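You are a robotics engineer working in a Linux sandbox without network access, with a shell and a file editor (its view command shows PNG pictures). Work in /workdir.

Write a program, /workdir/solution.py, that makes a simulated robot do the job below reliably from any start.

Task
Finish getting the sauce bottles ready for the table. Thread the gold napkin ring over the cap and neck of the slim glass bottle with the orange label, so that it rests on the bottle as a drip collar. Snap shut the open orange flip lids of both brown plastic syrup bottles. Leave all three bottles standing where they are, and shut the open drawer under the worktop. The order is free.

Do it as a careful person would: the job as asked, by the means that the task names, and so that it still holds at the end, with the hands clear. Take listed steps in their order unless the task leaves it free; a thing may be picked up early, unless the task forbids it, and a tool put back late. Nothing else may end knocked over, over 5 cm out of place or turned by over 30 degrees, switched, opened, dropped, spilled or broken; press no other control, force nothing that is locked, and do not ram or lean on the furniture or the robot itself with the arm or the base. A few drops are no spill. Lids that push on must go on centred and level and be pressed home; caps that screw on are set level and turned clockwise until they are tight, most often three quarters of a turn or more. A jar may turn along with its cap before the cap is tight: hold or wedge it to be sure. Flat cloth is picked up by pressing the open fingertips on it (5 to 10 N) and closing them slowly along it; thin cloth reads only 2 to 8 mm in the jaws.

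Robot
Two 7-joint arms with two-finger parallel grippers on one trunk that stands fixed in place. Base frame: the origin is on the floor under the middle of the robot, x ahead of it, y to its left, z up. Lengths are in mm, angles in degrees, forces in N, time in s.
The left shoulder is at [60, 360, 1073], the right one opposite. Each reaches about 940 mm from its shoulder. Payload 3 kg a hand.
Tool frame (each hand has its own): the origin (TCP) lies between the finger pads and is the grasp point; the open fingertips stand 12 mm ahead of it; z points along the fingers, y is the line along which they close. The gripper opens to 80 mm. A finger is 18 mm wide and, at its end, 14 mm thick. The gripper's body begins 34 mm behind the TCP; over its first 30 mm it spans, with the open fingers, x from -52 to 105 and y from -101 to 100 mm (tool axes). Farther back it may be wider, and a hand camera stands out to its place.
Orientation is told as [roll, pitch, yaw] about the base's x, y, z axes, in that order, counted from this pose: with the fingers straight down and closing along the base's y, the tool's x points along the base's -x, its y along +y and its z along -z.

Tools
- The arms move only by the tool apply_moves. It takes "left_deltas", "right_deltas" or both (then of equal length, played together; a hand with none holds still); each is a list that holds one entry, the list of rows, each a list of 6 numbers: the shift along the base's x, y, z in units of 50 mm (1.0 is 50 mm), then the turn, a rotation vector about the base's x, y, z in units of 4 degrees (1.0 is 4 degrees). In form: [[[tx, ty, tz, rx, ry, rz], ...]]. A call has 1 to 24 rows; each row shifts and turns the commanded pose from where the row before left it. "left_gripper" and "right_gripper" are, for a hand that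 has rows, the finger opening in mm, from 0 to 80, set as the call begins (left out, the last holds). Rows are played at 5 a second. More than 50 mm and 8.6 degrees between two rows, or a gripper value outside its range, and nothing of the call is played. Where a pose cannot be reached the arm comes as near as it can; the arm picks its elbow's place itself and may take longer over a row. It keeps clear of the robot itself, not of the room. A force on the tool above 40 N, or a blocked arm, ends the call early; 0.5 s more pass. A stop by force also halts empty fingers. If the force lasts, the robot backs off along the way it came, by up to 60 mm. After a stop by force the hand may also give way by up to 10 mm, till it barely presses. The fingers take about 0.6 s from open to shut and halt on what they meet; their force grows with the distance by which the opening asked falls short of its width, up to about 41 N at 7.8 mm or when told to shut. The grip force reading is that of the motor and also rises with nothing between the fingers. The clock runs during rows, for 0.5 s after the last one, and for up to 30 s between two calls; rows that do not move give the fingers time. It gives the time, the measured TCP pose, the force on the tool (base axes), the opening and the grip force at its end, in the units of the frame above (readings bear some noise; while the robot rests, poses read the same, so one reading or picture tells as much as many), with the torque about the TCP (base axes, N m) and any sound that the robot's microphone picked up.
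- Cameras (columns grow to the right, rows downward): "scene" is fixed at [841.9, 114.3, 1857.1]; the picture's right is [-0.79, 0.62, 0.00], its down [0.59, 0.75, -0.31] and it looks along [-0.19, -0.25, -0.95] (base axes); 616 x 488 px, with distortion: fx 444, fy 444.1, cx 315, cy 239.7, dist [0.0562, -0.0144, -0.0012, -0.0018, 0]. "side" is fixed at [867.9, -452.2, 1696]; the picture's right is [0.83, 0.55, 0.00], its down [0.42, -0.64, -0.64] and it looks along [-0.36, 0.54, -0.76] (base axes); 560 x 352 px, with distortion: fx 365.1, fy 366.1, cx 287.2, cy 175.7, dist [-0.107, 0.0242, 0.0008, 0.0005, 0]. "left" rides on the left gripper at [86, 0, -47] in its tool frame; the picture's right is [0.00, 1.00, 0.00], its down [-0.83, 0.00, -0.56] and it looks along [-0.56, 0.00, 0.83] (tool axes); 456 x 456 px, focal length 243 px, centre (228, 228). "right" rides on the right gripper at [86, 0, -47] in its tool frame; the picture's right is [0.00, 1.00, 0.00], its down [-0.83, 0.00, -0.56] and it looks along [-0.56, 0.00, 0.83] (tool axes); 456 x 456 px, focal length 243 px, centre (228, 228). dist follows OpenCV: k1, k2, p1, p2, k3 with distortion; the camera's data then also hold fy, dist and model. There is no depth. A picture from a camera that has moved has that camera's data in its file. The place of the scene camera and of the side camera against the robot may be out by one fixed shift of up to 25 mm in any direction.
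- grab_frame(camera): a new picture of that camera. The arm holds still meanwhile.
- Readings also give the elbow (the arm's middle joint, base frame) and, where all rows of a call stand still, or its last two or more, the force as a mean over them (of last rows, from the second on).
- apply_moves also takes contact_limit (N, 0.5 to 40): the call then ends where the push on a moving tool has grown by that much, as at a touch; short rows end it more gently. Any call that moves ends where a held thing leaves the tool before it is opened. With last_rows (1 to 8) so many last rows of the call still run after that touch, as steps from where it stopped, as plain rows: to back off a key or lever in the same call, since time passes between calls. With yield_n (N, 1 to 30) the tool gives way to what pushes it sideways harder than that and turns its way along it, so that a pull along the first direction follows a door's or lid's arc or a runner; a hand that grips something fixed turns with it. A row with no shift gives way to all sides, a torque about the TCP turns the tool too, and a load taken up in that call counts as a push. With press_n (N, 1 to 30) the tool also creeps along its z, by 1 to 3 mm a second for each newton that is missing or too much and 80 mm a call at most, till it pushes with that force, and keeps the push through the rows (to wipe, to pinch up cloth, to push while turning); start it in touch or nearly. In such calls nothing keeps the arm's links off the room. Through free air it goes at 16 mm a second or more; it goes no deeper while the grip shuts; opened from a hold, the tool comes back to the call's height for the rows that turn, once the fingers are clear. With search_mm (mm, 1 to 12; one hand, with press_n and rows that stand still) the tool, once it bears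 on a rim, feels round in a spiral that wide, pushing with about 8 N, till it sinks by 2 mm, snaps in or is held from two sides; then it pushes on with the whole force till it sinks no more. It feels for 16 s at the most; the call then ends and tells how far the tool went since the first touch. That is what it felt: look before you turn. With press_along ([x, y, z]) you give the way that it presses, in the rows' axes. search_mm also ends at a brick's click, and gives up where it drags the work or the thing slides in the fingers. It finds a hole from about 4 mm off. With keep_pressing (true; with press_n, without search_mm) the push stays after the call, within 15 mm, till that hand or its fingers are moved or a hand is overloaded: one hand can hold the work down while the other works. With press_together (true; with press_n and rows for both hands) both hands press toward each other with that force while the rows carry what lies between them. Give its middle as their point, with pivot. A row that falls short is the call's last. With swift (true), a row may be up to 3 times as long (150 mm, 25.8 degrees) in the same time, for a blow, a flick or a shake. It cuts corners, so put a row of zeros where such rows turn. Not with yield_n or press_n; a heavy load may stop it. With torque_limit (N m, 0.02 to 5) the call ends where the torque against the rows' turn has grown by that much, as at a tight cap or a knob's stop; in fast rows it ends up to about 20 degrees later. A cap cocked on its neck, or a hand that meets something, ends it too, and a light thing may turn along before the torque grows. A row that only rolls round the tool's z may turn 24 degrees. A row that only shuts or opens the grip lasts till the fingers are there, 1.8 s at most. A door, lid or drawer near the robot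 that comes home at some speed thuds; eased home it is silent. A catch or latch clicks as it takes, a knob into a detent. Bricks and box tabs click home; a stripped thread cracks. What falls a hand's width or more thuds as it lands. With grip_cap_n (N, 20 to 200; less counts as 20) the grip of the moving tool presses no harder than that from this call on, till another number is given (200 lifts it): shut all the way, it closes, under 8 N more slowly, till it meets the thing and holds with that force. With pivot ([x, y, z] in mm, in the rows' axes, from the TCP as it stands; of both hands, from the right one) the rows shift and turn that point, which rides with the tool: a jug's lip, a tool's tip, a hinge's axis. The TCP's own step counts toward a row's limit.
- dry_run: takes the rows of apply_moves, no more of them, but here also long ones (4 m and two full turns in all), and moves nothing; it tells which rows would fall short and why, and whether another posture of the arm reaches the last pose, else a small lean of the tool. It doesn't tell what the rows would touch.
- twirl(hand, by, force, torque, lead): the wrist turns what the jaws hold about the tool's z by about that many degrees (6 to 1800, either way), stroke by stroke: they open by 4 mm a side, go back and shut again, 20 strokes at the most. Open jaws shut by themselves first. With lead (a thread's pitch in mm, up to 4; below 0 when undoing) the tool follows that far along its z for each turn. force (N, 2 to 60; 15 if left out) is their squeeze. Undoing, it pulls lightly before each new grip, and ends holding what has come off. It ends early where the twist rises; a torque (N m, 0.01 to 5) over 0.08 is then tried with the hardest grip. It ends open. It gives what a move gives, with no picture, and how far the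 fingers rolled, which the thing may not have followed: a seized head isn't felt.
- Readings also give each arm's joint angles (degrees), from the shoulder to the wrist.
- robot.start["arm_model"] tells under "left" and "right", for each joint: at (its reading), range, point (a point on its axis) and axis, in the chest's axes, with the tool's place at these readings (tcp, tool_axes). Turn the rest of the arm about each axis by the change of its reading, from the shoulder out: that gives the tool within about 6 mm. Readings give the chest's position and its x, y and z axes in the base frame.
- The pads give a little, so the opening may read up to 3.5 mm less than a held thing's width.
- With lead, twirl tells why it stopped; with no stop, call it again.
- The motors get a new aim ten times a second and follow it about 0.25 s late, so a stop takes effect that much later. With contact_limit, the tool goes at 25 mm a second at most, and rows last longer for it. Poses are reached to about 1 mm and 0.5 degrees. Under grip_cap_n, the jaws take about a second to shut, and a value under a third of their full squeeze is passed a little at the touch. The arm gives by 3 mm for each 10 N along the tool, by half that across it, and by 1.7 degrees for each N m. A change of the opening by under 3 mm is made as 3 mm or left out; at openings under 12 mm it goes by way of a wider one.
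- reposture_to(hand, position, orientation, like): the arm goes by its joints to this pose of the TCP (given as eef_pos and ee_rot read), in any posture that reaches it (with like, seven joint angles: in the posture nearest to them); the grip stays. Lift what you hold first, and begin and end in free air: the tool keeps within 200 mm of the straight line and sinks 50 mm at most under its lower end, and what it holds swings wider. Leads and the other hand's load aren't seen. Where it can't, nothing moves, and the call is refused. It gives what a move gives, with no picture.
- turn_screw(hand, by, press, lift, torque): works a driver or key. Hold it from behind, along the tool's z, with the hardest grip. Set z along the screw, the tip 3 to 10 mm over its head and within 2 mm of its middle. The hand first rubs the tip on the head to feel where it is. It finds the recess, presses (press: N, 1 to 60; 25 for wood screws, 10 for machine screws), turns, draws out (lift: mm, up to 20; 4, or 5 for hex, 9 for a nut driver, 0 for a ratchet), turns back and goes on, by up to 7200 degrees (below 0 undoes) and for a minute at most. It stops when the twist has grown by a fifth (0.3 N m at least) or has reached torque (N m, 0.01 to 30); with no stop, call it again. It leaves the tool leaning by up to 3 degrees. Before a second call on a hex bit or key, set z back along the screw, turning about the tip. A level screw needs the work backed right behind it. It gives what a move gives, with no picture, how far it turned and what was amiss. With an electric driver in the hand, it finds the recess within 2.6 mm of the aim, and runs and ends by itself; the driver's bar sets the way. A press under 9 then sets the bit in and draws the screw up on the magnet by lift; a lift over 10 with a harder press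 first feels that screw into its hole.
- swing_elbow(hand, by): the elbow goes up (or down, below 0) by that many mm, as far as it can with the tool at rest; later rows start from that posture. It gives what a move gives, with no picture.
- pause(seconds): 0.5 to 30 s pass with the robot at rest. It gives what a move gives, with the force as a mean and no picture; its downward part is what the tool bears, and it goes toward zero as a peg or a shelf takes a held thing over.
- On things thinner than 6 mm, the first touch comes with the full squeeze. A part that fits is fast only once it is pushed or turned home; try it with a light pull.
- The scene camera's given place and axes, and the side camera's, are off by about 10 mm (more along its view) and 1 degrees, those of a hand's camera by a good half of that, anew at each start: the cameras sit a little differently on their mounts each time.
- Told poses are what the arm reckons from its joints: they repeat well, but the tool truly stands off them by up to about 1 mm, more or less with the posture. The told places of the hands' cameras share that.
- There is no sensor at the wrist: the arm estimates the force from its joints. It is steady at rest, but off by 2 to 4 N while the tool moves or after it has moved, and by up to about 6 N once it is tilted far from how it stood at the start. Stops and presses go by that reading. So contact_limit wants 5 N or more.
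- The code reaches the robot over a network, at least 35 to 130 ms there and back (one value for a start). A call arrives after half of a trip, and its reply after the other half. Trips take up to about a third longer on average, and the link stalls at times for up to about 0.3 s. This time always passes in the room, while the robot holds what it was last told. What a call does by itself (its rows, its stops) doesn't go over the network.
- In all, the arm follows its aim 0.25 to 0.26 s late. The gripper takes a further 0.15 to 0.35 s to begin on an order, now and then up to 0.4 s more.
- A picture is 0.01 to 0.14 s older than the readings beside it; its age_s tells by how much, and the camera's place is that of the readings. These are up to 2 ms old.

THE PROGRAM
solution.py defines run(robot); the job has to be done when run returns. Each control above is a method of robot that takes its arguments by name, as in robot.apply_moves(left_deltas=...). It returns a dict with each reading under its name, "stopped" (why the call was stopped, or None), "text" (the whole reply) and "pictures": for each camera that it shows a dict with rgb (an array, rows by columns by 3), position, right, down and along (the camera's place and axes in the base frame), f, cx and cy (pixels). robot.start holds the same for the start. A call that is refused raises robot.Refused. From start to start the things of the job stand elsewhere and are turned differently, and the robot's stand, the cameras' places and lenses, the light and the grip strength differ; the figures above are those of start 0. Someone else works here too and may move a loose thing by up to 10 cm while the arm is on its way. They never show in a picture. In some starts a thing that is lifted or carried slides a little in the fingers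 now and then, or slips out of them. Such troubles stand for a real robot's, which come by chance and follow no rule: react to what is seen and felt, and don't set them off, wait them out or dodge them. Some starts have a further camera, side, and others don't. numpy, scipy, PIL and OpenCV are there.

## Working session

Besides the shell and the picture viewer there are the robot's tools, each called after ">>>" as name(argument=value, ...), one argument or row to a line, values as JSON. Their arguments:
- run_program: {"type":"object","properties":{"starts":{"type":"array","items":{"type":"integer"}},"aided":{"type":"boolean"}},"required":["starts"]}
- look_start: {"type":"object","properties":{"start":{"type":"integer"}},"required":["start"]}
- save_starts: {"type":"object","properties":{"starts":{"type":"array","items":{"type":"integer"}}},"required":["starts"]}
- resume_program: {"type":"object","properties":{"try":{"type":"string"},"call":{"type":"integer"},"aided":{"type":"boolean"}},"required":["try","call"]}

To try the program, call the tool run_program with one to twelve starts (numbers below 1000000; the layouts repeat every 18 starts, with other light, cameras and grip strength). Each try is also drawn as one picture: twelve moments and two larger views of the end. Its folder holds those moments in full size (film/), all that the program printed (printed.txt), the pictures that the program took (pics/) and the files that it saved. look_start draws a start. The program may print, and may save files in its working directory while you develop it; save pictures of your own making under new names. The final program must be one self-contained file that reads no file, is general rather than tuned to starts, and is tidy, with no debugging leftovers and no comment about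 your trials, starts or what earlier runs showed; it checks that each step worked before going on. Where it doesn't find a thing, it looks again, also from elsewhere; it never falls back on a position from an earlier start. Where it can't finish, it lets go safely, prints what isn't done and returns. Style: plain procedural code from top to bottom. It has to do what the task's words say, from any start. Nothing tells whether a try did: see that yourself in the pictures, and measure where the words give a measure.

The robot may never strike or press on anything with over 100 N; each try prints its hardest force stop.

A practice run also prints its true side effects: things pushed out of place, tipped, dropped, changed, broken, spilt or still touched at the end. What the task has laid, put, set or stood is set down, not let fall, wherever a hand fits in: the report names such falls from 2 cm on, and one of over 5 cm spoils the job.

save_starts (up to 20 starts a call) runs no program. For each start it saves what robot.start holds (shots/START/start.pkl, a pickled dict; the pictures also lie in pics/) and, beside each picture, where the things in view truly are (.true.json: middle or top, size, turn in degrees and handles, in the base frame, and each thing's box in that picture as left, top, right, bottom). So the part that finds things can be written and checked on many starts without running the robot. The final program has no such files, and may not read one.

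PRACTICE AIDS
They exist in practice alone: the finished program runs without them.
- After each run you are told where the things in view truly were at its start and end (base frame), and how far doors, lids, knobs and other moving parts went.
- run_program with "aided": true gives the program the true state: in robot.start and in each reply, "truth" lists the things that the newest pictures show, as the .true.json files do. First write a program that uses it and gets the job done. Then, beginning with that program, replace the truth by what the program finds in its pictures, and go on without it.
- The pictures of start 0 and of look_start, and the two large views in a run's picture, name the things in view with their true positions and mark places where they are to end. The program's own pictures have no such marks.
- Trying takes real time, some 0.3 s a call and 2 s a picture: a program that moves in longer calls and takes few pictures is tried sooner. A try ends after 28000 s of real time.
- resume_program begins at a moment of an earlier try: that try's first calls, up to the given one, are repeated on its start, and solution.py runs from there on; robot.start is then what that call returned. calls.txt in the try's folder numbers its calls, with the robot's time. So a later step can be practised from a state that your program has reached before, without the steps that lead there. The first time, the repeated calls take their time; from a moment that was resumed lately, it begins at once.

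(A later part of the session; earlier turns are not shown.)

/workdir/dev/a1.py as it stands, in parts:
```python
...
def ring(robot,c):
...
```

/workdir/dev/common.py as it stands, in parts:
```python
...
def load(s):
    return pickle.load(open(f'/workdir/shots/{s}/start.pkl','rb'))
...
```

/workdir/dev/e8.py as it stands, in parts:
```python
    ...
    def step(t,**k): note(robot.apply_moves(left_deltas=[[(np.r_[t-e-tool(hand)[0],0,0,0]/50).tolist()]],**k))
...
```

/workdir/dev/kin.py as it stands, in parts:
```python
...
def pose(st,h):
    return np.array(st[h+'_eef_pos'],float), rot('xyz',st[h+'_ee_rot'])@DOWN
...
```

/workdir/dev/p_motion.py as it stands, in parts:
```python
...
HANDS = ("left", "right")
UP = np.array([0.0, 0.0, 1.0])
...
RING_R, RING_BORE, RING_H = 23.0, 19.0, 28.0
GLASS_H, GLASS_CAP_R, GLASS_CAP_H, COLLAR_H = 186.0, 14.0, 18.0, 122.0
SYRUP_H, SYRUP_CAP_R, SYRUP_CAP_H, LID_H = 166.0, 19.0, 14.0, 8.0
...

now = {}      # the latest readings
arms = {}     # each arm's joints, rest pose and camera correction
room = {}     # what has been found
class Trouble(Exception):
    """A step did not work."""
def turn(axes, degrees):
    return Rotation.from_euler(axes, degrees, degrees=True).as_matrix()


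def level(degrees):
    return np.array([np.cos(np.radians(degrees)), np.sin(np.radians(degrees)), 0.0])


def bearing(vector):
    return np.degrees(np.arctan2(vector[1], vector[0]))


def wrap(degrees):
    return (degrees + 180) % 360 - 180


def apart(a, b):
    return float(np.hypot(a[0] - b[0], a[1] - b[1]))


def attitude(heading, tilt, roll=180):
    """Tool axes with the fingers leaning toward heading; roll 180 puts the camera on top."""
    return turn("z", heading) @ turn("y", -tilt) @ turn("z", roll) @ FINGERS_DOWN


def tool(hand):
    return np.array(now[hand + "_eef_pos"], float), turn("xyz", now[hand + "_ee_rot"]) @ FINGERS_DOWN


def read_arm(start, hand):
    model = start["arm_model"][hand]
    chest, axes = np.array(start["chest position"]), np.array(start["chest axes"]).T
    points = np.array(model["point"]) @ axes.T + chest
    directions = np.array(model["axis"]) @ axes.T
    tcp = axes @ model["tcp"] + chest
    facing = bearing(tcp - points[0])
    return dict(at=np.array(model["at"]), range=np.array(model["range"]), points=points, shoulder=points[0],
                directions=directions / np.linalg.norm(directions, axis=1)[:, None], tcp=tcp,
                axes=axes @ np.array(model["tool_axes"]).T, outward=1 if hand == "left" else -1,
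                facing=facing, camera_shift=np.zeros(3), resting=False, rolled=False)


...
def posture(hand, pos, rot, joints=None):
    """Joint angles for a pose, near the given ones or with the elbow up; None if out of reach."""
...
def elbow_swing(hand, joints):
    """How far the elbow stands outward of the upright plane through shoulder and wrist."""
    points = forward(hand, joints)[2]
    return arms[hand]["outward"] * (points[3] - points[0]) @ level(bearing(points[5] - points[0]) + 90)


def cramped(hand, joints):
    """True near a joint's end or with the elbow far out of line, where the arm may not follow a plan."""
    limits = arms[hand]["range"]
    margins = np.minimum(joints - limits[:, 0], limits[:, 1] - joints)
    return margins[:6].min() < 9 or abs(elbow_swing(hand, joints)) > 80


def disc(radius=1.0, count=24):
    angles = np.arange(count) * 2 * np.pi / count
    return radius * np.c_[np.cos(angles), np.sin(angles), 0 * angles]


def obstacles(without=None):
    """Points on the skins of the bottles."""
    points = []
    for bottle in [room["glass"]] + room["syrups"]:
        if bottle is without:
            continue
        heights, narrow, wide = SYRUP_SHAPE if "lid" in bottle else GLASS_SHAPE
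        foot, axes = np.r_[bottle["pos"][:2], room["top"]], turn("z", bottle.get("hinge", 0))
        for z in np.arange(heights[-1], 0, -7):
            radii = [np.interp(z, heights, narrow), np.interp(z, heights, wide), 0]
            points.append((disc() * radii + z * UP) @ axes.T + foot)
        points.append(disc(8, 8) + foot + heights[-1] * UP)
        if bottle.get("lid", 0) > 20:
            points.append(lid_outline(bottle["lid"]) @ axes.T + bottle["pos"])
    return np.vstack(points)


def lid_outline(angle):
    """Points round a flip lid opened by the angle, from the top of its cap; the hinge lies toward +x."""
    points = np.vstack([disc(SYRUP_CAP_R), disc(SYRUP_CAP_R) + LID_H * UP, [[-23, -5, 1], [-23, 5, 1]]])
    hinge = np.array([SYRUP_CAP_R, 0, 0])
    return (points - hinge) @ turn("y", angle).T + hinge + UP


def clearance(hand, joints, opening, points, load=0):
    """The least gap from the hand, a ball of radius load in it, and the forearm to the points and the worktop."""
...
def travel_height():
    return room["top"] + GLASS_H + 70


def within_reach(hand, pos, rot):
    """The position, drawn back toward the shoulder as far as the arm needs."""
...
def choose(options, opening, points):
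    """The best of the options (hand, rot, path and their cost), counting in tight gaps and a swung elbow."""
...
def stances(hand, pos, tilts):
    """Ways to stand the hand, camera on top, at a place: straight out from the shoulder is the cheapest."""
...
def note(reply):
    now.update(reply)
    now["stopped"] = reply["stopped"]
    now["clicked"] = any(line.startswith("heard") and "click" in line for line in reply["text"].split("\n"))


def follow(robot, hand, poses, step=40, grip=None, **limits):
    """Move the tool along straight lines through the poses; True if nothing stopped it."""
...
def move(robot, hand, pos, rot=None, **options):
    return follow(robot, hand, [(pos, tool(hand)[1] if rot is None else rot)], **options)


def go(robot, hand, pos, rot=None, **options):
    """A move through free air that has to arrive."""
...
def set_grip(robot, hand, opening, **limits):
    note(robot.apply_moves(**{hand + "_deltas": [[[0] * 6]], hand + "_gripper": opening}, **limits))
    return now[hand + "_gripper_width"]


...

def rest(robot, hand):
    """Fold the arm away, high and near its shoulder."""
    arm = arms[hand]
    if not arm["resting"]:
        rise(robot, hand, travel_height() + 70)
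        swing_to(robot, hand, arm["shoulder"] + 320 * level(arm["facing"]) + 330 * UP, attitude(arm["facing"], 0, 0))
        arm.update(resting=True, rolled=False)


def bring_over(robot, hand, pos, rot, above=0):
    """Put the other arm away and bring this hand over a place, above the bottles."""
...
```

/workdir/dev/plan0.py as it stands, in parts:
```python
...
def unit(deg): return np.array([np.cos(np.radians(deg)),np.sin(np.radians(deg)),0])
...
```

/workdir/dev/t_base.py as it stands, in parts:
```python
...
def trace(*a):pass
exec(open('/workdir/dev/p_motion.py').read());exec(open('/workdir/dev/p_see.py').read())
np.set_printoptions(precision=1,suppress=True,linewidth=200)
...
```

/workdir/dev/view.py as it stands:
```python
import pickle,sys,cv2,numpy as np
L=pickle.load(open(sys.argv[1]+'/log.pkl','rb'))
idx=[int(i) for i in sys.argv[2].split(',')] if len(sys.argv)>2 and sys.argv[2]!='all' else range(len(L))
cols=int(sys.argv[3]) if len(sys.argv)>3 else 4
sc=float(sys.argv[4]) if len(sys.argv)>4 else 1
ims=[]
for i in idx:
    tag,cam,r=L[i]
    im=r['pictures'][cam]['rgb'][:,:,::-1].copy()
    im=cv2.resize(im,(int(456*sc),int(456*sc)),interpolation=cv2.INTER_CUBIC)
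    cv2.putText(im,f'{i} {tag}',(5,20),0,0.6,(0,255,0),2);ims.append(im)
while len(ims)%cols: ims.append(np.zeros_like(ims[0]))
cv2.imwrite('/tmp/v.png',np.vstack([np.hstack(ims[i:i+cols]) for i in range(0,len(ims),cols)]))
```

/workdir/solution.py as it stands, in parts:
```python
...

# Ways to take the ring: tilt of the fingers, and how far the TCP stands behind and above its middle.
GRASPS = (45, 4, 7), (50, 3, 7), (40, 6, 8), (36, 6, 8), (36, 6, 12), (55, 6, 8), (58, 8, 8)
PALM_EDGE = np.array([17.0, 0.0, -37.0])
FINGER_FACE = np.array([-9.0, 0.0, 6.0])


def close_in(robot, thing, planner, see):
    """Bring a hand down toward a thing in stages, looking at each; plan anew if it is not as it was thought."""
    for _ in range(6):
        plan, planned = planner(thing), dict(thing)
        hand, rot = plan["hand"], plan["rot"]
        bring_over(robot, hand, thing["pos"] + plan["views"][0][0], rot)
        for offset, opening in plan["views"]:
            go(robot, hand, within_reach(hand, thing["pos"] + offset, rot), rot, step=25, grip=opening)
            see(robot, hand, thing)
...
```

```bash
cd /workdir/dev; cp p_task.py old_task.py; cp p_motion.py old_motion.py; cat > p_see.py <<'E'


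def round_brush(size):
    return cv2.getStructuringElement(cv2.MORPH_ELLIPSE, (size, size))


def colour_masks(rgb):
    """Where the picture has each colour, out to where it has faded halfway into its surroundings."""
    greys = rgb[(rgb.min(2) > 40) & (rgb.max(2) < 250)]
    rgb = cv2.GaussianBlur(rgb, (0, 0), 0.8) / np.median(greys / greys.mean(1, keepdims=True), 0)
    hsv, warmth = cv2.cvtColor(rgb, cv2.COLOR_RGB2HSV), rgb[..., 0] - rgb[..., 2]
    warm = 2 * warmth > cv2.dilate(warmth, round_brush(9)) + cv2.erode(warmth, round_brush(9))
    masks, taken = {}, np.zeros(warm.shape, np.uint8)
    for colour, (low, high) in COLOURS.items():
        core = cv2.inRange(hsv, (*low, 35), (*high, 999)) & ~taken
        if colour != "gold":
            core = cv2.morphologyEx(cv2.medianBlur(core, 3), cv2.MORPH_OPEN, round_brush(5))
            taken |= cv2.dilate(core, round_brush(7))
        grown = core | cv2.dilate(cv2.medianBlur(core, 3), round_brush(5)) * warm
        contours = cv2.findContours(grown, cv2.RETR_EXTERNAL, cv2.CHAIN_APPROX_SIMPLE)[0]
        masks[colour] = cv2.drawContours(np.zeros_like(core), contours, -1, 1, cv2.FILLED)
    return masks


def camera_model(picture):
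    """The lens matrix and the camera's axes, as rows."""
    lens = np.array([[picture["f"], 0, picture["cx"]], [0, picture.get("fy", picture["f"]), picture["cy"]], [0, 0, 1]])
    return lens, np.array([picture["right"], picture["down"], picture["along"]])


def crossing(origins, directions, weights=None):
    """The point nearest to the lines."""
    weights = np.ones(len(origins)) if weights is None else weights
    across = [weight * (np.eye(3) - np.outer(unit(d), unit(d))) for d, weight in zip(directions, weights)]
    return np.linalg.lstsq(np.vstack(across), np.hstack([a @ o for a, o in zip(across, origins)]), rcond=None)[0]


def at_height(origin, direction, height):
    return origin + direction * (height - origin[2]) / min(direction[2], -1e-6)


def camera_shift(hand, pictures):
    """How far a hand's camera sits off its told place, in its own axes, from where it sees the open finger pads.

    The pads are what stays dark before every background; the last picture is of the hand's present pose.
    """
    brightest = cv2.GaussianBlur(np.max([picture["rgb"].max(2) for picture in pictures], 0), (0, 0), 1)
    dark = cv2.morphologyEx(np.uint8(brightest < 0.55 * np.median(brightest)), cv2.MORPH_OPEN, round_brush(7))
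    _, _, stats, middles = cv2.connectedComponentsWithStats(dark)
    (lens, axes), (pos, rot) = camera_model(pictures[-1]), tool(hand)
    pads = [axes @ (pos + rot @ (PAD_MIDDLE * (1, side, 1)) - pictures[-1]["position"]) for side in (-1, 1)]
    found = [np.argmin(np.linalg.norm(middles - (lens @ pad / pad[2])[:2], axis=1)) for pad in pads]
    shift = crossing(pads, [np.linalg.solve(lens, [*middles[index], 1]) for index in found])
    areas = stats[found, cv2.CC_STAT_AREA] * (np.linalg.norm(pads - shift, axis=1) / lens[0, 0]) ** 2
    say('calib', hand, len(pictures), shift, areas)
    return shift if np.linalg.norm(shift) < 35 and all(310 < area < 690 for area in areas) else None


def develop(camera, picture):
    """A picture as a view: the camera's true place, its projection, and the masks of the colours."""
    lens, axes = camera_model(picture)
    rgb = cv2.undistort(picture["rgb"], lens, np.array(picture.get("dist", np.zeros(5))))
    origin = np.array(picture["position"]) + (arms[camera]["camera_shift"] @ axes if camera in HANDS else 0)
    return dict(colour_masks(np.float32(rgb)), camera=camera, origin=origin, matrix=lens @ axes, focal=picture["f"])


def grab(robot, camera):
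    return keep(camera, robot.grab_frame(camera=camera))["pictures"][camera]


def look(robot, camera):
    return develop(camera, grab(robot, camera))


def drum(radius, low, high):
    return np.vstack([disc(radius) + low * UP, disc(radius) + high * UP])


def syrup_shape(hinge, lid):
    """Cap and flip lid as convex parts, from the top of the cap."""
    parts = drum(SYRUP_CAP_R, -SYRUP_CAP_H, 0), lid_outline(np.clip(lid, 0, 150))
    return [part @ turn("z", hinge).T for part in parts]


def glass_shape():
    return [drum(GLASS_CAP_R, -GLASS_CAP_H, 0)]


def ring_shape(axis=None):
    """The ring from its middle as it stands; with a bearing for its axis, as it lies there on its side."""
    points = drum(RING_R, 1.5 - RING_H / 2, RING_H / 2 - 1.5)
    return [points if axis is None else points @ turn("yz", (90, axis)).T + (RING_R - RING_H / 2) * UP]


def handle_shape(inward):
    """A T-bar with its stem and rose, from the middle of the bar."""
    bar = drum(6, -32, 32) @ turn("xz", (90, inward)).T
    return [bar] + [part @ turn("yz", (90, inward)).T for part in (drum(5.5, 0, 28), drum(9, 25, 28))]


# What each thing looks like: the widths of its patch of colour, its height over the worktop and how far that may be
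# out, its shape, the names of the shape's angles and the values from which they are sought.
SYRUP = dict(colour="amber", widths=(25, 100), height=SYRUP_H, leeway=45, shape=syrup_shape, angles=("hinge", "lid"),
             starts=[(0, 0)] + [(hinge, lid) for hinge in range(0, 360, 20) for lid in (110, 60)])
GLASS = dict(colour="coral", widths=(15, 50), height=GLASS_H, leeway=45, shape=glass_shape, angles=(), starts=[()])
RING = dict(colour="gold", widths=(30, 75), height=RING_H / 2, leeway=45, shape=ring_shape, angles=("axis",),
            starts=[()] + [(axis,) for axis in range(0, 180, 20)])
HANDLE = dict(colour="gold", widths=(45, 95), height=-150, leeway=110, shape=handle_shape, angles=("inward",))


def blobs(view, colour):
    """The ray through each patch of the colour, and the angle that the patch spans."""
    mask = cv2.morphologyEx(view[colour], cv2.MORPH_CLOSE, round_brush(5))
    for contour in cv2.findContours(mask, cv2.RETR_EXTERNAL, cv2.CHAIN_APPROX_NONE)[0]:
        if cv2.contourArea(contour) > 20:
            rays = np.linalg.solve(view["matrix"], np.c_[contour[:, 0], np.ones(len(contour))].T).T
            rays /= np.linalg.norm(rays, axis=1)[:, None]
            yield unit(rays.mean(0)), 2 * np.linalg.norm(rays - rays.mean(0), axis=1).max()


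def fit(view, thing, guess, rises=(0,)):
    """Lay the thing's outline on the edges of its colour near the guess; given several rises, at any height.

    Returns how well it matches (0 to 1), its place and its angles.
    """
    origin, distance = view["origin"], np.linalg.norm(guess - view["origin"])
    along = unit(guess - origin)
    right = unit(np.cross(along, view["matrix"][1]))
    lens = np.array([[distance / GRAIN, 0, WINDOW / 2], [0, distance / GRAIN, WINDOW / 2], [0, 0, 1]])
    matrix = lens @ np.array([right, np.cross(along, right), along])
    mask = cv2.GaussianBlur(np.float32(view[thing["colour"]]), (0, 0), 0.6)
    mask = cv2.warpPerspective(mask, matrix @ np.linalg.inv(view["matrix"]), (WINDOW, WINDOW),
                               borderMode=cv2.BORDER_REPLICATE)
    width = max(3, 2.5 * distance / view["focal"]) / GRAIN
    edges = mask - cv2.GaussianBlur(mask, (0, 0), width)

    def place(values):
        return at_height(origin, np.linalg.solve(matrix, [*values[:2], 1]), values[2])

    def draw(values):
        image = np.zeros((WINDOW, WINDOW), np.uint8)
        for part in thing["shape"](*values[3:]):
            pixels = (part + place(values) - origin) @ matrix.T
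            hull = cv2.convexHull(np.int32(16 * pixels[:, :2] / np.maximum(pixels[:, 2:], 5)))
            cv2.fillConvexPoly(image, hull, 1, shift=4)
        return np.float32(image)

    coarse, fine, margin = [], [], WINDOW // 2 - int(30 / GRAIN)
    for rise, angles in itertools.product(rises, thing["starts"]):
        values = np.r_[WINDOW / 2, WINDOW / 2, guess[2] + rise, angles]
        scores = cv2.filter2D(edges, -1, draw(values), borderType=cv2.BORDER_CONSTANT)
        _, score, _, corner = cv2.minMaxLoc(scores[margin:-margin, margin:-margin])
        coarse.append((score, np.r_[np.add(corner, margin), values[2:]]))
    for _, first in sorted(coarse, key=lambda c: -c[0])[:3]:
        steps = np.diag([3, 3, 4 * (len(rises) > 1)] + [10] * (len(first) - 3))
        steps = steps[steps.any(1)]
        simplex = np.vstack([np.zeros(len(steps)), np.eye(len(steps))])
        result = minimize(lambda amounts: -np.vdot(edges, draw(first + amounts @ steps)), simplex[0],
                          method="Nelder-Mead", options=dict(initial_simplex=simplex, xatol=0.03, fatol=1))
        fine.append((-result.fun, first + result.x @ steps))
    score, values = max(fine, key=lambda f: f[0])
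    image = draw(values)
    return score / max(np.vdot(image, image - cv2.GaussianBlur(image, (0, 0), width)), 1), place(values), values[3:]


def is_another(thing, place):
    return any(bottle is not thing and apart(bottle["pos"], place) < 35 for bottle in room["bottles"])


def sight(view, thing, rises=(0,)):
    """The best good fit of the thing, where it is expected or at a patch of its colour near by; else None."""
    guesses, (least, most) = [thing["pos"]], thing["widths"]
    for ray, span in blobs(view, thing["colour"]):
        place = at_height(view["origin"], ray, thing["pos"][2])
        if 15 < apart(place, thing["pos"]) < 160 and least < span * np.linalg.norm(place - view["origin"]) < most:
            guesses.append(place)
    fits = [fit(view, thing, guess, rises) for guess in guesses]
    say('   sight', thing["shape"].__name__[:-6], *[x for f in sorted(fits, key=lambda f: -f[0])[:3] for x in ('|', round(100 * f[0]), f[1], f[2])])
    return max((f for f in fits if f[0] > GOOD_MATCH and not is_another(thing, f[1])), key=lambda f: f[0], default=None)


def settle(thing, pos, angles):
    """Take over what was seen; a lid that is all but shut does not show where its hinge is."""
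    found = dict(itertools.zip_longest(thing["angles"], angles), pos=pos)
    if "hinge" in thing and found["lid"] < 40:
        del found["hinge"]
    thing.update(found)
    check(thing)


def see(robot, hand, thing):
    """Bring the thing's place and angles up to date from one picture; False if it does not show there."""
    found = sight(look(robot, hand), thing)
    if found:
        settle(thing, *found[1:])
    return bool(found)


def measure(views, thing):
    """Place the thing in height too, from views that were taken apart; False unless they all agree on it."""
    fits = [sight(view, thing, rises=range(-45, 46, 15)) for view in views]
    if not all(fits):
        return False
    pos = crossing([view["origin"] for view in views], [f[1] - view["origin"] for f, view in zip(fits, views)])
    if any(np.linalg.norm(np.cross(pos - f[1], unit(f[1] - view["origin"]))) > 5 for f, view in zip(fits, views)):
        return False
    settle(thing, pos, max(fits, key=lambda f: f[0])[2])
    return True


def see_held(robot, hand, held):
    """The view from the hand, and the middle of the ring in its jaws, in tool axes, sought near held."""
    view, (pos, rot) = look(robot, hand), tool(hand)
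    match, place, _ = fit(view, dict(RING, starts=[()]), pos + rot @ held, rises=range(-24, 9, 4))
    say('   held', round(100 * match), rot.T @ (place - pos), now[hand + "_gripper_width"])
    check(dict(RING, pos=place))
    return view, rot.T @ (place - pos) if match > GOOD_MATCH else held


def spots(views, thing):
    """Places where patches like the thing's line up in several views, each with those views; the surest first."""
    patches = [(index, ray, span) for index, view in enumerate(views) for ray, span in blobs(view, thing["colour"])]
    if not patches:
        return []
    (owners, rays, spans), (least, most) = map(np.array, zip(*patches)), thing["widths"]
    origins = np.array([views[index]["origin"] for index in owners])
    leeway = np.array([16 if views[index]["camera"] in HANDS else 35 for index in owners])
    groups = []
    for pair in map(list, itertools.combinations(range(len(rays)), 2)):
        if owners[pair[0]] != owners[pair[1]] and rays[pair[0]] @ rays[pair[1]] < 0.98:
            offsets = crossing(origins[pair], rays[pair]) - origins
            sizes = spans * np.einsum("ij,ij->i", offsets, rays)
            misses = np.linalg.norm(np.cross(offsets, rays), axis=1) / leeway
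            groups.append((pair, np.exp(-misses ** 2 / 2) * (misses < 2) * (sizes > least) * (sizes < most)))
    places, free = [], np.ones(len(rays))
    while groups := [(pair, votes * free) for pair, votes in groups if (votes * free)[pair].all()]:
        votes = max(groups, key=lambda group: group[1].sum())[1]
        members = np.flatnonzero(votes)
        place = crossing(origins[members], rays[members], (votes / leeway)[members])
        places.append((place, [views[index] for index in set(owners[members])]))
        free[members] = 0
    return places


def likely_places(views, thing):
    """The spots at the thing's height, with its angles there; those that look most like it first."""
    places = []
    for place, seen_in in spots(views, thing):
        off_level = room["levels"] and abs(place[2] - room["top"] - thing["height"]) > thing["leeway"]
        if not off_level and not is_another(thing, place):
            fits = sorted((fit(view, thing, place) for view in seen_in), key=lambda f: -f[0])[:3]
            places.append((sum(f[0] for f in fits), place, fits[0][2]))
    places.sort(key=lambda p: -p[0])
    say('likely', thing["shape"].__name__[:-6], *[x for f in places for x in ('|', round(100 * f[0]), f[1], f[2])])
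    return [p[1:] for p in places]
E
cat > p_find.py <<'E'


def first_views(robot):
    """Fold both arms away, find where their cameras truly sit, and return all that the cameras have shown."""
    pictures = list(robot.start["pictures"].items())
    for hand in HANDS:
        rest(robot, hand)
        pos, arm = tool(hand)[0], arms[hand]
        for count, (swing, tilt) in enumerate(((-25, 15), (25, 15), (0, 0), (-40, -15), (40, -15), (0, -25))):
            go(robot, hand, pos, attitude(arm["facing"] + swing, tilt, 0), grip=80)
            pictures.append((hand, grab(robot, hand)))
            arm["camera_shift"] = camera_shift(hand, [picture for camera, picture in pictures if camera == hand])
            if count >= 2 and arm["camera_shift"] is not None:
                break
        else:
            raise Trouble("the %s camera does not show its fingers clearly" % hand)
    return [develop(camera, picture) for camera, picture in pictures] + fixed_views(robot)


def fixed_views(robot):
    return [look(robot, camera) for camera in robot.start["pictures"] if camera not in HANDS]


def look_down(robot, thing):
    """Two views of a place from above the bottles, a little apart."""
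    hand = min(HANDS, key=lambda h: apart(thing["pos"], arms[h]["shoulder"]) + 60 * arms[h]["resting"])
    heading, views = bearing(thing["pos"] - arms[hand]["shoulder"]), []
    rot = attitude(heading, 40)
    for side in (-50, 50):
        bring_over(robot, hand, thing["pos"] - 45 * level(heading) + side * level(heading + 90), rot, above=35)
        views.append(look(robot, hand))
    return views


def approach_drawer(robot, handle):
    """Bring a hand down in front of the worktop, where it passes under the other arm; returns it and that place."""
    hand = drawer_hand(handle)
    rest(robot, HANDS[hand == "left"])
    if arms[hand]["rolled"]:
        rest(robot, hand)
    entry = 0.6 * rest_place(hand) + 0.4 * handle["pos"]
    entry[2] = room["top"] + 170
    arms[hand]["resting"] = False
    go(robot, hand, entry, attitude(handle["inward"], 0, 0))
    return hand, entry


def look_at_handle(robot, handle):
    """Two views of the handle from above the level of the worktop."""
    hand, entry = approach_drawer(robot, handle)
    rot, views = attitude(handle["inward"], 0, 0), []
    for side, height in ((50, 120), (-30, 45)):
        place = handle["pos"] - 30 * level(handle["inward"]) + side * level(handle["inward"] + 90)
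        go(robot, hand, within_reach(hand, np.r_[place[:2], room["top"] + height], rot), rot)
        views.append(look(robot, hand))
    go(robot, hand, entry)
    return views


def find(robot, thing, views, inspect=look_down):
    """Inspect each place where the views show something like the thing; failing that, look from other places."""
    lookouts = [known["pos"] for known in [thing] + room["bottles"] if "pos" in known]
    lookouts += [arms[hand]["tcp"] for hand in HANDS]
    tried = []
    while True:
        for place, angles in likely_places(views, thing)[:3]:
            if all(apart(place, other) > 30 for other in tried):
                tried.append(place)
                if not room["levels"]:
                    room["top"] = place[2] - thing["height"]
                settle(thing, place, angles)
                close = inspect(robot, thing)
                views += close
                if measure(close, thing):
                    return
        if not lookouts:
            raise Trouble("it was not found")
        views += look_down(robot, dict(pos=lookouts.pop(0)))


def find_again(robot, thing):
    """Seek a thing on the worktop that is not to be seen where it was."""
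    find(robot, thing, look_down(robot, thing) + fixed_views(robot))
    thing["pos"][2] = room["top"] + thing["height"]


def find_bottle(robot, bottle, views):
    """Find a bottle, and from its height the level of the worktop."""
    find(robot, bottle, views)
    room["bottles"].append(bottle)
    room["levels"].append(bottle["pos"][2] - bottle["height"])
    room["top"] = float(np.median(room["levels"]))
    for known in room["bottles"]:
        known["pos"][2] = room["top"] + known["height"]
    say('top', room["top"], np.array(room["levels"]))
E
cat > p_task.py <<'E'


def has_changed(thing, before):
    """Whether a thing stands or lies so differently that a plan made for it no longer holds."""
    if apart(thing["pos"], before["pos"]) > 8 or (thing.get("axis") is None) != (before.get("axis") is None):
        return True
    return (abs(wrap(thing.get("hinge", 0) - before.get("hinge", 0))) > 15
            or abs(wrap(2 * ((thing.get("axis") or 0) - (before.get("axis") or 0)))) > 16)


def close_in(robot, thing, planner):
    """Bring a hand down toward a thing in stages, looking at each; plan anew if it is not as it was thought."""
    for _ in range(6):
        plan, planned, unseen = planner(thing), dict(thing), 0
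        hand, rot = plan["hand"], plan["rot"]
        bring_over(robot, hand, thing["pos"] + plan["views"][0][0], rot)
        for number, (offset, opening) in enumerate(plan["views"], 1):
            go(robot, hand, within_reach(hand, thing["pos"] + offset, rot), rot, step=25, grip=opening)
            if not see(robot, hand, thing) and number > 1:
                find_again(robot, thing)
                break
            if has_changed(thing, planned):
                break
        else:
            return plan
    raise Trouble("it does not stay where it was seen")


def pushing_pose(hand, point, inward):
    """A pose with the face of the shut fingers at the point, leaning as far as the arm does with ease."""
    for tilt in range(36, -1, -3):
        rot = attitude(inward, tilt, 0)
        pos = point - rot @ FINGER_FACE
        joints = posture(hand, pos, rot)
        if joints is not None and joints[3] < 148 and joints[5] > -24 and not cramped(hand, joints):
            break
    return pos, rot


def drawer_hand(handle):
    """The arm that can follow the drawer in, and whose fingers can lean the most at the handle."""
    def awkwardness(hand):
        near, far = (pushing_pose(hand, handle["pos"] + depth * level(handle["inward"]), handle["inward"])
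                     for depth in (-20, 160))
        return 100 * (posture(hand, *far) is None) - near[1][2, 2] + apart(handle["pos"], arms[hand]["shoulder"]) / 1e5
    return min(HANDS, key=awkwardness)


def push_drawer(robot, hand, handle):
    """Push at the handle, each time more firmly, till the drawer clicks or goes no farther; returns how far it went."""
    inward, travel = level(handle["inward"]), -30
    pos, rot = pushing_pose(hand, handle["pos"] + travel * inward, handle["inward"])
    go(robot, hand, pos + 130 * UP, rot, grip=0)
    go(robot, hand, pos + 50 * UP, rot)
    go(robot, hand, pos, rot, step=15, contact_limit=12)
    for limit in (15, 24, 32):
        depths = np.arange(travel + 20, travel + 450, 20)
        poses = [pushing_pose(hand, handle["pos"] + depth * inward, handle["inward"]) for depth in depths]
        follow(robot, hand, poses, step=10 if limit == 15 else 3, contact_limit=limit)
        pos, rot = tool(hand)
        before, travel = travel, (pos + rot @ FINGER_FACE - handle["pos"]) @ inward
        if now["clicked"] or (limit == 32 and now["stopped"] and travel - before < 4):
            return travel
    raise Trouble("it did not go home")


def shut_drawer(robot, handle, views):
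    handle["starts"] = [(room["inward"] + change,) for change in range(-30, 31, 15)]
    find(robot, handle, views, look_at_handle)
    room["inward"], inward, first = handle["inward"], level(handle["inward"]), handle["pos"]
    hand, entry = approach_drawer(robot, handle)
    try:
        travel = push_drawer(robot, hand, handle)
        say('travel', travel)
        go(robot, hand, tool(hand)[0] - 50 * inward)
        rot = attitude(handle["inward"], 12, 0)
        handle["pos"] = first + travel * inward
        go(robot, hand, within_reach(hand, handle["pos"] - 100 * inward + 110 * UP, rot), rot, grip=80)
        if not see(robot, hand, handle) or (handle["pos"] - first) @ inward < max(travel - 12, 10):
            raise Trouble("it was not seen to stay shut")
    finally:
        if tool(hand)[0][2] < room["top"]:
            move(robot, hand, tool(hand)[0] - 40 * inward)
        rise(robot, hand, room["top"] + 60)
        move(robot, hand, entry, attitude(handle["inward"], 0, 0))


def lowest_edge(rot):
    """From the TCP to the middle of the fingertips' lowest edge."""
    return rot @ np.array([-9 * np.sign(rot[2, 0]), 0, 12])


def sweep_path(bottle, rot):
    """TCP offsets from the cap for folding the lid over: the fingers rise with the lid's tip, so it cannot jam."""
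    hinge = level(bottle["hinge"])
    across = rot[:, 1] * np.sign(rot[:, 1] @ hinge)
    points = []
    for angle, beside, below in ((max(bottle["lid"], 110) + 12, 25, 11), (90, 19, 8), (55, 26, 4)):
        angle = np.radians(angle)
        points.append((SYRUP_CAP_R - 40 * np.cos(angle) + beside) * hinge + (40 * np.sin(angle) - below) * UP)
    points += [23 * UP, 9 * across - 16 * hinge + 18 * UP]
    return [point - lowest_edge(rot) for point in points]


def plan_lid(bottle):
    cap, hinge, options = bottle["pos"], level(bottle["hinge"]), []
    for hand in HANDS:
        for option in stances(hand, cap, (40, 30, 50, 20)):
            path = sweep_path(bottle, option["rot"])
            option["path"] = [cap + offset for offset in path + [path[-1] - 9 * UP]]
            option["cost"] += 150 * (1 - abs(option["rot"][:, 1] @ hinge)) + apart(cap, arms[hand]["shoulder"]) / 10
            option["cost"] += 4 * option["tilt"] * max(0, level(option["heading"]) @ hinge - 0.3)
            options.append(option)
    plan = choose(options, 0, obstacles(without=bottle))
    if plan is None:
        raise Trouble("no hand can get at it")
    back, start = level(plan["heading"]), sweep_path(bottle, plan["rot"])[0]
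    plan["views"] = [(-45 * back - 35 * hinge + 100 * UP, 0), (start + 8 * hinge + 25 * UP, 0)]
    say('lid plan', plan["hand"], plan["heading"], plan["tilt"], plan["gap"], plan["joints"])
    return plan


def press_down(robot, hand):
    """Press in small steps till it clicks or bears the firmest push that is wanted, then ease off."""
    free, depth = now[hand + "_wrist_force"][2], 0
    while depth < 54:
        note(robot.apply_moves(**{hand + "_deltas": [[[0, 0, -1.5 / 50, 0, 0, 0]] * 2]}))
        depth += 3
        if now["clicked"] or now["stopped"] or now[hand + "_wrist_force"][2] - free > 33:
            break
    clicked = now["clicked"]
    say('pressed', depth, clicked, now[hand + "_wrist_force"], now[hand + "_eef_pos"], now["stopped"])
    note(robot.apply_moves(**{hand + "_deltas": [[[0, 0, (depth + 12) / 300, 0, 0, 0]] * 6]}))
    return clicked


def shut_lid(robot, bottle):
    for _ in range(3):
        plan = close_in(robot, bottle, plan_lid)
        hand, rot = plan["hand"], plan["rot"]
        path = [bottle["pos"] + offset for offset in sweep_path(bottle, rot)]
        folded = (move(robot, hand, path[0], rot, step=8, contact_limit=9)
                  and follow(robot, hand, [(pos, rot) for pos in path[1:]], step=4, contact_limit=12))
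        clicked = now["clicked"] or (folded and press_down(robot, hand))
        rise(robot, hand, bottle["pos"][2] + 65)
        view = bottle["pos"] - 45 * level(plan["heading"]) + 75 * UP
        go(robot, hand, within_reach(hand, view, rot), rot)
        if see(robot, hand, bottle) and clicked and bottle["lid"] < 20:
            return
    raise Trouble("it did not snap shut")


def plan_threading(hand, tilt, held, glass):
    """A stance for lowering the ring, whose middle is at held in tool axes, over the glass bottle."""
    cap, options = glass["pos"], []
    for stance in stances(hand, cap, (tilt, tilt + 3, tilt + 5)):
        to_ring = stance["rot"] @ held
        if (to_ring - stance["rot"] @ PALM_EDGE) @ level(stance["heading"]) < GLASS_CAP_R + 2:
            continue    # the palm would not pass the cap
        for short in (1, 8, 16):
            path = [cap + height * UP - to_ring for height in (RING_H / 2 + 6, COLLAR_H - GLASS_H + short)]
            options.append(dict(stance, path=path, short=short, cost=stance["cost"] + 3 * short))
    return choose(options, 60, obstacles(without=glass))


def plan_upright_pick(ring, glass):
    options = []
    for hand in HANDS:
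        for tilt, ahead, above in GRASPS:
            grasp = np.array([-ahead, 0, above])
            threading = plan_threading(hand, tilt, -attitude(0, tilt).T @ grasp, glass)
            for option in stances(hand, ring["pos"], (tilt,)) if threading else ():
                option["grasp"] = turn("z", option["heading"]) @ grasp
                option["path"] = [ring["pos"] + option["grasp"] + height * UP for height in (190, 90, 0)]
                option["cost"] += 2 * abs(tilt - 45) + 5 * (above - 7) + threading["cost"]
                option["cost"] += max(0, apart(glass["pos"], arms[hand]["shoulder"]) - 850) / 2
                options.append(dict(option, threading=threading))
    return choose(options, RING_OPENING, obstacles())


def plan_lying_pick(ring):
    """A steep grasp across a ring that lies on its side, and a stance that tips it onto an end."""
    options = []
    for hand, tilt in itertools.product(HANDS, (0, 10, -10)):
        path = [ring["pos"] + height * UP for height in (190, 90, RING_R - RING_H / 2 + 2)]
        tipped = choose([dict(s, path=path) for s in stances(hand, ring["pos"], (tilt + 50, tilt + 44))],
                        RING_OPENING, obstacles())
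        for heading in (ring["axis"], ring["axis"] + 180) if tipped else ():
            cost = tipped["cost"] + abs(tilt) + abs(wrap(heading - tipped["heading"]))
            options.append(dict(hand=hand, heading=heading, tilt=tilt, rot=attitude(heading, tilt), path=path,
                                grasp=path[-1] - ring["pos"], tipped=tipped, cost=cost))
    return choose(options, RING_OPENING, obstacles())


def plan_pick(ring, glass):
    plan = plan_upright_pick(ring, glass) if ring["axis"] is None else plan_lying_pick(ring)
    if plan is None:
        raise Trouble("no hand can get at it")
    plan["views"] = [(plan["grasp"] + height * UP, RING_OPENING) for height in (240, 110, 40)]
    say('pick plan', plan["hand"], plan["heading"], plan["tilt"], plan["gap"], plan["joints"], 'th', *[plan.get("threading", {}).get(k) for k in ("heading","tilt","short","gap")])
    return plan


def holds_ring(hand):
    return 2 * RING_R - 10 < now[hand + "_gripper_width"] < 2 * RING_R + 4


def take_ring(robot, plan, ring):
    """Go down round the ring and shut the jaws, if it is still between them."""
    hand, aimed_at = plan["hand"], dict(ring)
    if (move(robot, hand, ring["pos"] + plan["grasp"], plan["rot"], step=5, contact_limit=8)
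            and see(robot, hand, ring) and apart(ring["pos"], aimed_at["pos"]) < 5):
        set_grip(robot, hand, 0)
    say('grip', now[hand + "_gripper_width"], now[hand + "_gripper_force"])
    return holds_ring(hand)


def low_way(hand, goal, goal_rot):
    """Poses to the goal that keep the ring as low as the bottles allow, so that a slip is but a short fall."""
    pos, rot = tool(hand)
    spin = Rotation.from_matrix(goal_rot @ rot.T).as_rotvec()
    points, way = obstacles(), [(pos + 20 * UP, rot)]
    for share in np.linspace(0, 1, int(max(apart(pos, goal) / 18, np.linalg.norm(spin) / 0.08)) + 2):
        last, last_rot = way[-1]
        place = np.r_[(pos + share * (goal - pos))[:2], last[2]]
        turned = Rotation.from_rotvec(share * spin).as_matrix() @ rot
        while place[2] < travel_height():
            joints = posture(hand, place, turned)
            if joints is not None and not cramped(hand, joints) and clearance(hand, joints, 46, points, 32) > 18:
                break
            place[2] += 15
        if place[2] > last[2]:
            way.append((np.r_[last[:2], place[2]], last_rot))
        way.append((place, turned))
    say('way', [int(p[2]) for p, r in way])
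    return way + [(goal, goal_rot)]


def set_down(robot, hand, pos, rot):
    """Carry the ring to a pose on the worktop and lower it till it stands."""
    if follow(robot, hand, low_way(hand, pos + 25 * UP, rot), step=20) and holds_ring(hand):
        move(robot, hand, pos - 3 * UP, rot, step=3, contact_limit=6)


def lower_over_bottle(robot, plan, glass):
    """Carry the held ring to the glass bottle and down over its cap; False if it left the jaws on the way."""
    hand, threading = plan["hand"], plan["threading"]
    rot, held = threading["rot"], -plan["rot"].T @ plan["grasp"]
    for attempt in range(4):
        stand = glass["pos"] - (45 + 10 * attempt) * level(threading["heading"]) + 36 * UP - rot @ held
        way = low_way(hand, stand, rot) if attempt == 0 else [(np.r_[tool(hand)[0][:2], stand[2]], rot), (stand, rot)]
        arrived = follow(robot, hand, way, step=20)
        if not holds_ring(hand):
            return False
        view, held = see_held(robot, hand, held)
        found = sight(view, glass)
        if not arrived or not found:
            continue
        settle(glass, *found[1:])
        over = glass["pos"] + 36 * UP
        rise(robot, hand, (over - rot @ held)[2])
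        arrived = move(robot, hand, over - rot @ held, rot, step=10)
        if arrived and holds_ring(hand):
            held = see_held(robot, hand, held)[1]
            seat = glass["pos"] + (COLLAR_H - GLASS_H) * UP - rot @ held
            move(robot, hand, np.r_[seat[:2], tool(hand)[0][2] - 8], rot, step=4)
            move(robot, hand, seat + threading["short"] * UP, rot, step=4, contact_limit=7)
            if holds_ring(hand) and tool(hand)[0][2] - seat[2] < 30:
                return True
        if not holds_ring(hand):
            return False
    raise Trouble("it does not go over the cap")


def is_on_bottle(robot, plan, glass):
    """Look whether the ring rests round the neck of the glass bottle."""
    hand, heading, rot = plan["hand"], plan["threading"]["heading"], plan["threading"]["rot"]
    collar = glass["pos"] + (COLLAR_H - GLASS_H) * UP
    for back in (50, 110):
        bring_over(robot, hand, glass["pos"] - back * level(heading), rot)
        match, place, _ = fit(look(robot, hand), dict(RING, starts=[()]), collar)
        say('collar', round(100 * match), place - collar)
        if match > 0.25 and apart(place, collar) < 8:
            return True
    return False


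def thread_ring(robot, ring, glass, views):
    find(robot, ring, views)
    ring["pos"][2] = room["top"] + ring["height"]
    for _ in range(6):
        plan = close_in(robot, ring, lambda thing: plan_pick(thing, glass))
        hand, taken = plan["hand"], take_ring(robot, plan, ring)
        pick_pose = tool(hand)
        try:
            if taken and "tipped" in plan:
                set_down(robot, hand, ring["pos"] + 12 * UP, plan["tipped"]["rot"])
            elif taken:
                lower_over_bottle(robot, plan, glass)
        except (Trouble, robot.Refused):
            if holds_ring(hand):
                rise(robot, hand, travel_height() - 20)
                set_down(robot, hand, *pick_pose)
            raise
        finally:
            set_grip(robot, hand, RING_OPENING)
            move(robot, hand, np.r_[tool(hand)[0][:2], max(tool(hand)[0][2], travel_height() - 40)], step=12)
        if taken and "threading" in plan and is_on_bottle(robot, plan, glass):
            return
        find_again(robot, ring)
    raise Trouble("it did not get onto the bottle")


def attempt(robot, name, step, *arguments):
    """Do a step of the job; if it fails, say so and take the hands away."""
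    try:
        step(robot, *arguments)
        return True
    except (Trouble, robot.Refused) as trouble:
        print("Not done: %s (%s)" % (name, trouble))
        return False


def run(robot):
    note(robot.start)
    keep(None, robot.start)
    arms.update({hand: read_arm(robot.start, hand) for hand in HANDS})
    left, right = (arms[hand]["tcp"] for hand in HANDS)
    # Until they are measured, the worktop is taken to lie toward the hands, and as high as they allow.
    room.update(bottles=[], levels=[], inward=bearing(left + right), top=min(left[2], right[2]) - GLASS_H - 70)
    try:
        views = first_views(robot)
    except (Trouble, robot.Refused) as trouble:
        print("Not done: the whole job (%s)" % trouble)
        return
    syrups, glass = [dict(SYRUP), dict(SYRUP)], dict(GLASS)
    syrups = [s for s in syrups if attempt(robot, "shutting a syrup bottle's lid", find_bottle, s, views)]
    has_glass = attempt(robot, "threading the napkin ring", find_bottle, glass, views)
    attempt(robot, "shutting the drawer", shut_drawer, dict(HANDLE), views)
    for bottle in syrups:
        attempt(robot, "shutting a syrup bottle's lid", shut_lid, bottle)
    if has_glass:
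        attempt(robot, "threading the napkin ring", thread_ring, dict(RING), glass, views)
    for hand in HANDS:
        attempt(robot, "folding the %s arm away" % hand, rest, hand)
E
cat > p_trace.py <<'E'
import pickle
LOG=[];TR=open('trace.txt','w')
def say(*a):
    print(*[np.round(x,1).tolist() if isinstance(x,(np.ndarray,float,np.floating)) else x for x in a],file=TR);TR.flush()
def trace(h,target,extra=''):
    q=np.array(now[h+'_joint angles'])
    say('  ',h[0],now['t'],now[h+'_eef_pos'],'err',float(np.linalg.norm(tool(h)[0]-target)),'q',[round(x) for x in q],'sw',round(elbow_swing(h,q)),'F',now[h+'_wrist_force'],'w',now[h+'_gripper_width'],extra or '',(now['stopped'] or '')[:70],[l[:110] for l in now['text'].split('\n') if not l.startswith(('left_','right_','left joints','right joints','t:','chest','stopped'))] or '')
def keep(cam,r):
    import inspect
    tag='>'.join(f.function for f in inspect.stack()[2:5][::-1] if f.function not in('look','run','attempt','<listcomp>'))
    for c in ([cam] if cam else r['pictures']):
        LOG.append((tag if cam else 'start',c,dict(pictures={c:r['pictures'][c]},truth=r.get('truth',[]),shift={h:arms[h].get('camera_shift') for h in arms},state={k:v for k,v in now.items() if k not in('truth','pictures','arm_model')})))
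        with open('log.pkl','ab') as f: pickle.dump(LOG[-1],f)
        say('  pic',len(LOG)-1,c,tag)
    return r
def check(thing):
    name=dict(syrup_shape='flip lid',glass_shape='tangy sauce bottle',ring_shape='napkin ring',handle_shape='top end drawer')[thing['shape'].__name__]
    out=[]
    for t in LOG[-1][2]['truth']:
        if t['name'].endswith(name):
            a=0
            if 'pivot' in t: left=np.cross(UP,t['axis']);p=np.array(t['pivot'])+19*left-UP;a=np.array([wrap(thing['hinge']-bearing(-left)),thing['lid']-t['now']])
            elif 'handles' in t: p=np.array(t['handles'][0]);a=wrap(thing['inward']-bearing(-np.array(t['axis'])))
            elif 'ring' in name: p=np.array(t['centre']);a=t.get('tilt')
            else: p=np.r_[t['centre'][:2],1096]
            out.append((np.linalg.norm(thing['pos']-p),thing['pos']-p,a))
    if out: say('   ERR',name,*min(out,key=lambda o:o[0])[1:])
E
python3 - <<'E'
m=open('p_motion.py').read()
m=m.replace('''now = {}      # the latest''','''# Ways to take the ring: tilt of the fingers, and how far the TCP stands behind and above its middle.
GRASPS = (45, 4, 7), (50, 3, 7), (40, 6, 8), (36, 6, 8), (36, 6, 12), (55, 6, 8), (58, 8, 8)
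RING_OPENING = 62
# In tool axes: the palm's edge, the face of the shut fingers, and the middle of an open pad as its camera sees it.
PALM_EDGE = np.array([17.0, 0.0, -37.0])
FINGER_FACE = np.array([-9.0, 0.0, 6.0])
PAD_MIDDLE = np.array([2.2, 44.6, 0.6])

# Least and most hue (degrees) and saturation, once the picture's colour cast is taken out.
COLOURS = dict(amber=((26.5, 0.71), (36.5, 1)), coral=((15, 0.65), (26, 1)), gold=((33, 0.3), (50, 0.8)))
GRAIN, WINDOW = 0.6, 240      # mm a pixel, and pixels a side, of the cut-out in which an outline is fitted
GOOD_MATCH = 0.5

now = {}      # the latest''')
m=m.replace('''def attitude(''','''def unit(vector):
    return vector / np.linalg.norm(vector)


def attitude(''')
m=m.replace('for bottle in [room["glass"]] + room["syrups"]:','for bottle in room["bottles"]:').replace('    points = []\n    for bottle in room["bottles"]','    points = [np.zeros((0, 3))]\n    for bottle in room["bottles"]')
m=m.replace('facing=facing, camera_shift=np.zeros(3), resting','facing=facing, resting')
m=m.replace('''def rest(robot, hand):''','''def rest_place(hand):
    return arms[hand]["shoulder"] + 320 * level(arms[hand]["facing"]) + 330 * UP


def rest(robot, hand):''').replace('''arm["shoulder"] + 320 * level(arm["facing"]) + 330 * UP, attitude''','''rest_place(hand), attitude''')
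open('p_motion.py','w').write(m)
E
cat > build.sh <<'E'
cd /workdir/dev; cat p_motion.py p_trace.py p_see.py p_find.py p_task.py > ../solution.py; python3 -m py_compile ../solution.py
E
sh build.sh; cat > data.py <<'E'
import pickle,glob,numpy as np,cv2
def readlog(d):
    out=[]
    with open(d+'/log.pkl','rb') as f:
        while True:
            try: x=pickle.load(f)
            except EOFError: return out
            if isinstance(x,list): return x
            out.append(x)
def runs(pat='01[34]_*'):
    for d in sorted(glob.glob('/workdir/runs/'+pat)):
        yield d.split('/')[-1],readlog(d)
def named(T,n): return [t for t in T if t['name']==n]
E
sed -i "s/^L=pickle.load.*/sys.path.insert(0,'\/workdir\/dev');from data import readlog;L=readlog(sys.argv[1])/; s/(5,20),0,0.6/(5,15),0,0.45/; s/(0,255,0),2)/(0,255,0),1)/" view.py; cat ../runs/014_start0/calls.txt | head -5
```

```text
1 2.1 s reposture_to
2 3.6 s apply_moves
3 5.4 s apply_moves
4 8.3 s apply_moves
5 8.4 s grab_frame
```

>>> run_program(
  starts=[0,11],
  aided=true,
)

```text
start 0: the program ran to its end; ended at 443 s after 317 calls; force stops 0; side effects: none; picture: runs/015_start0/film.png
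truly, at the start (base frame, mm): napkin ring middle [751.0, 254.0, 924.0], turned 160.0 degrees; tangy sauce bottle middle [708.0, 27.0, 1001.0], turned 57.0 degrees; top end drawer middle [703.0, -258.0, 796.0], slid to 140.0 (shut 0.0, open 420.0); maple flavour bottle flip lid middle [820.0, 156.0, 1094.0], turned to 110.0 degrees (shut 0.0, open 150.0); second maple flavour bottle flip lid middle [830.0, -224.0, 1094.0], turned to 110.0 degrees (shut 0.0, open 150.0); lid middle [708.0, 27.0, 1087.0], turned 57.0 degrees; maple flavour bottle middle [820.0, 185.0, 993.0], turned 180.0 degrees
truly, at the end (base frame, mm): napkin ring middle [708.0, 27.0, 1032.0], turned 132.0 degrees; tangy sauce bottle middle [708.0, 27.0, 1001.0], turned 57.0 degrees; top end drawer middle [843.0, -258.0, 796.0], slid to 0.0 (shut 0.0, open 420.0); maple flavour bottle flip lid middle [820.0, 185.0, 1081.0], turned to 0.0 degrees (shut 0.0, open 150.0); second maple flavour bottle flip lid middle [830.0, -195.0, 1081.0], turned to -0.0 degrees (shut 0.0, open 150.0)
truly, parts that move: top end drawer slides from 0 (shut) to 420 (open) mm: 140 at the start, -0 to 140 on the way, 0 at the end; maple flavour bottle flip lid turns from 0 (shut) to 150 (open) degrees: 110 at the start, 0 to 110 on the way, 0 at the end; second maple flavour bottle flip lid turns from 0 (shut) to 150 (open) degrees: 110 at the start, -0 to 110 on the way, -0 at the end; hob plus key slides from 0 (shut) to 2 (open) mm: -0 at the start, -0 to -0 on the way, -0 at the end; hob minus key slides from 0 (shut) to 2 (open) mm: -0 at the start, -0 to -0 on the way, -0 at the end; blender speed dial turns from 0 (shut) to 120 (open) degrees: 0 at the start, 0 to 0 on the way, 0 at the end; second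 end drawer slides from 0 (shut) to 420 (open) mm: 0 at the start, 0 to 0 on the way, 0 at the end; third end drawer slides from 0 (shut) to 420 (open) mm: 0 at the start, 0 to 0 on the way, 0 at the end
Not done: shutting a syrup bottle's lid (it was not found)
Not done: shutting a syrup bottle's lid (it was not found)

start 11: the program ran to its end; ended at 24 s after 22 calls; force stops 0; side effects: none; picture: runs/015_start11/film.png
truly, at the start (base frame, mm): napkin ring middle [384.0, 670.0, 924.0], turned -134.0 degrees; tangy sauce bottle middle [511.0, 639.0, 1001.0], turned 31.0 degrees; top end drawer middle [680.0, 315.0, 796.0], slid to 140.0 (shut 0.0, open 420.0); maple flavour bottle flip lid middle [469.0, 690.0, 1094.0], turned to 110.0 degrees (shut 0.0, open 150.0); second maple flavour bottle flip lid middle [745.0, 429.0, 1094.0], turned to 110.0 degrees (shut 0.0, open 150.0); lid middle [511.0, 639.0, 1087.0], turned 31.0 degrees; maple flavour bottle middle [449.0, 711.0, 993.0], turned -135.0 degrees; maple flavour bottle middle [725.0, 449.0, 993.0], turned -135.0 degrees
truly, at the end (base frame, mm): napkin ring middle [384.0, 670.0, 924.0], turned -134.0 degrees; tangy sauce bottle middle [511.0, 639.0, 1001.0], turned 31.0 degrees; top end drawer middle [680.0, 315.0, 796.0], slid to 140.0 (shut 0.0, open 420.0); maple flavour bottle flip lid middle [469.0, 690.0, 1094.0], turned to 110.0 degrees (shut 0.0, open 150.0); second maple flavour bottle flip lid middle [745.0, 429.0, 1094.0], turned to 110.0 degrees (shut 0.0, open 150.0); lid middle [511.0, 639.0, 1087.0], turned 31.0 degrees
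truly, parts that move: top end drawer slides from 0 (shut) to 420 (open) mm: 140 at the start, 140 to 140 on the way, 140 at the end; maple flavour bottle flip lid turns from 0 (shut) to 150 (open) degrees: 110 at the start, 110 to 110 on the way, 110 at the end; second maple flavour bottle flip lid turns from 0 (shut) to 150 (open) degrees: 110 at the start, 110 to 110 on the way, 110 at the end
Not done: the whole job (the right camera does not show its fingers clearly)
```

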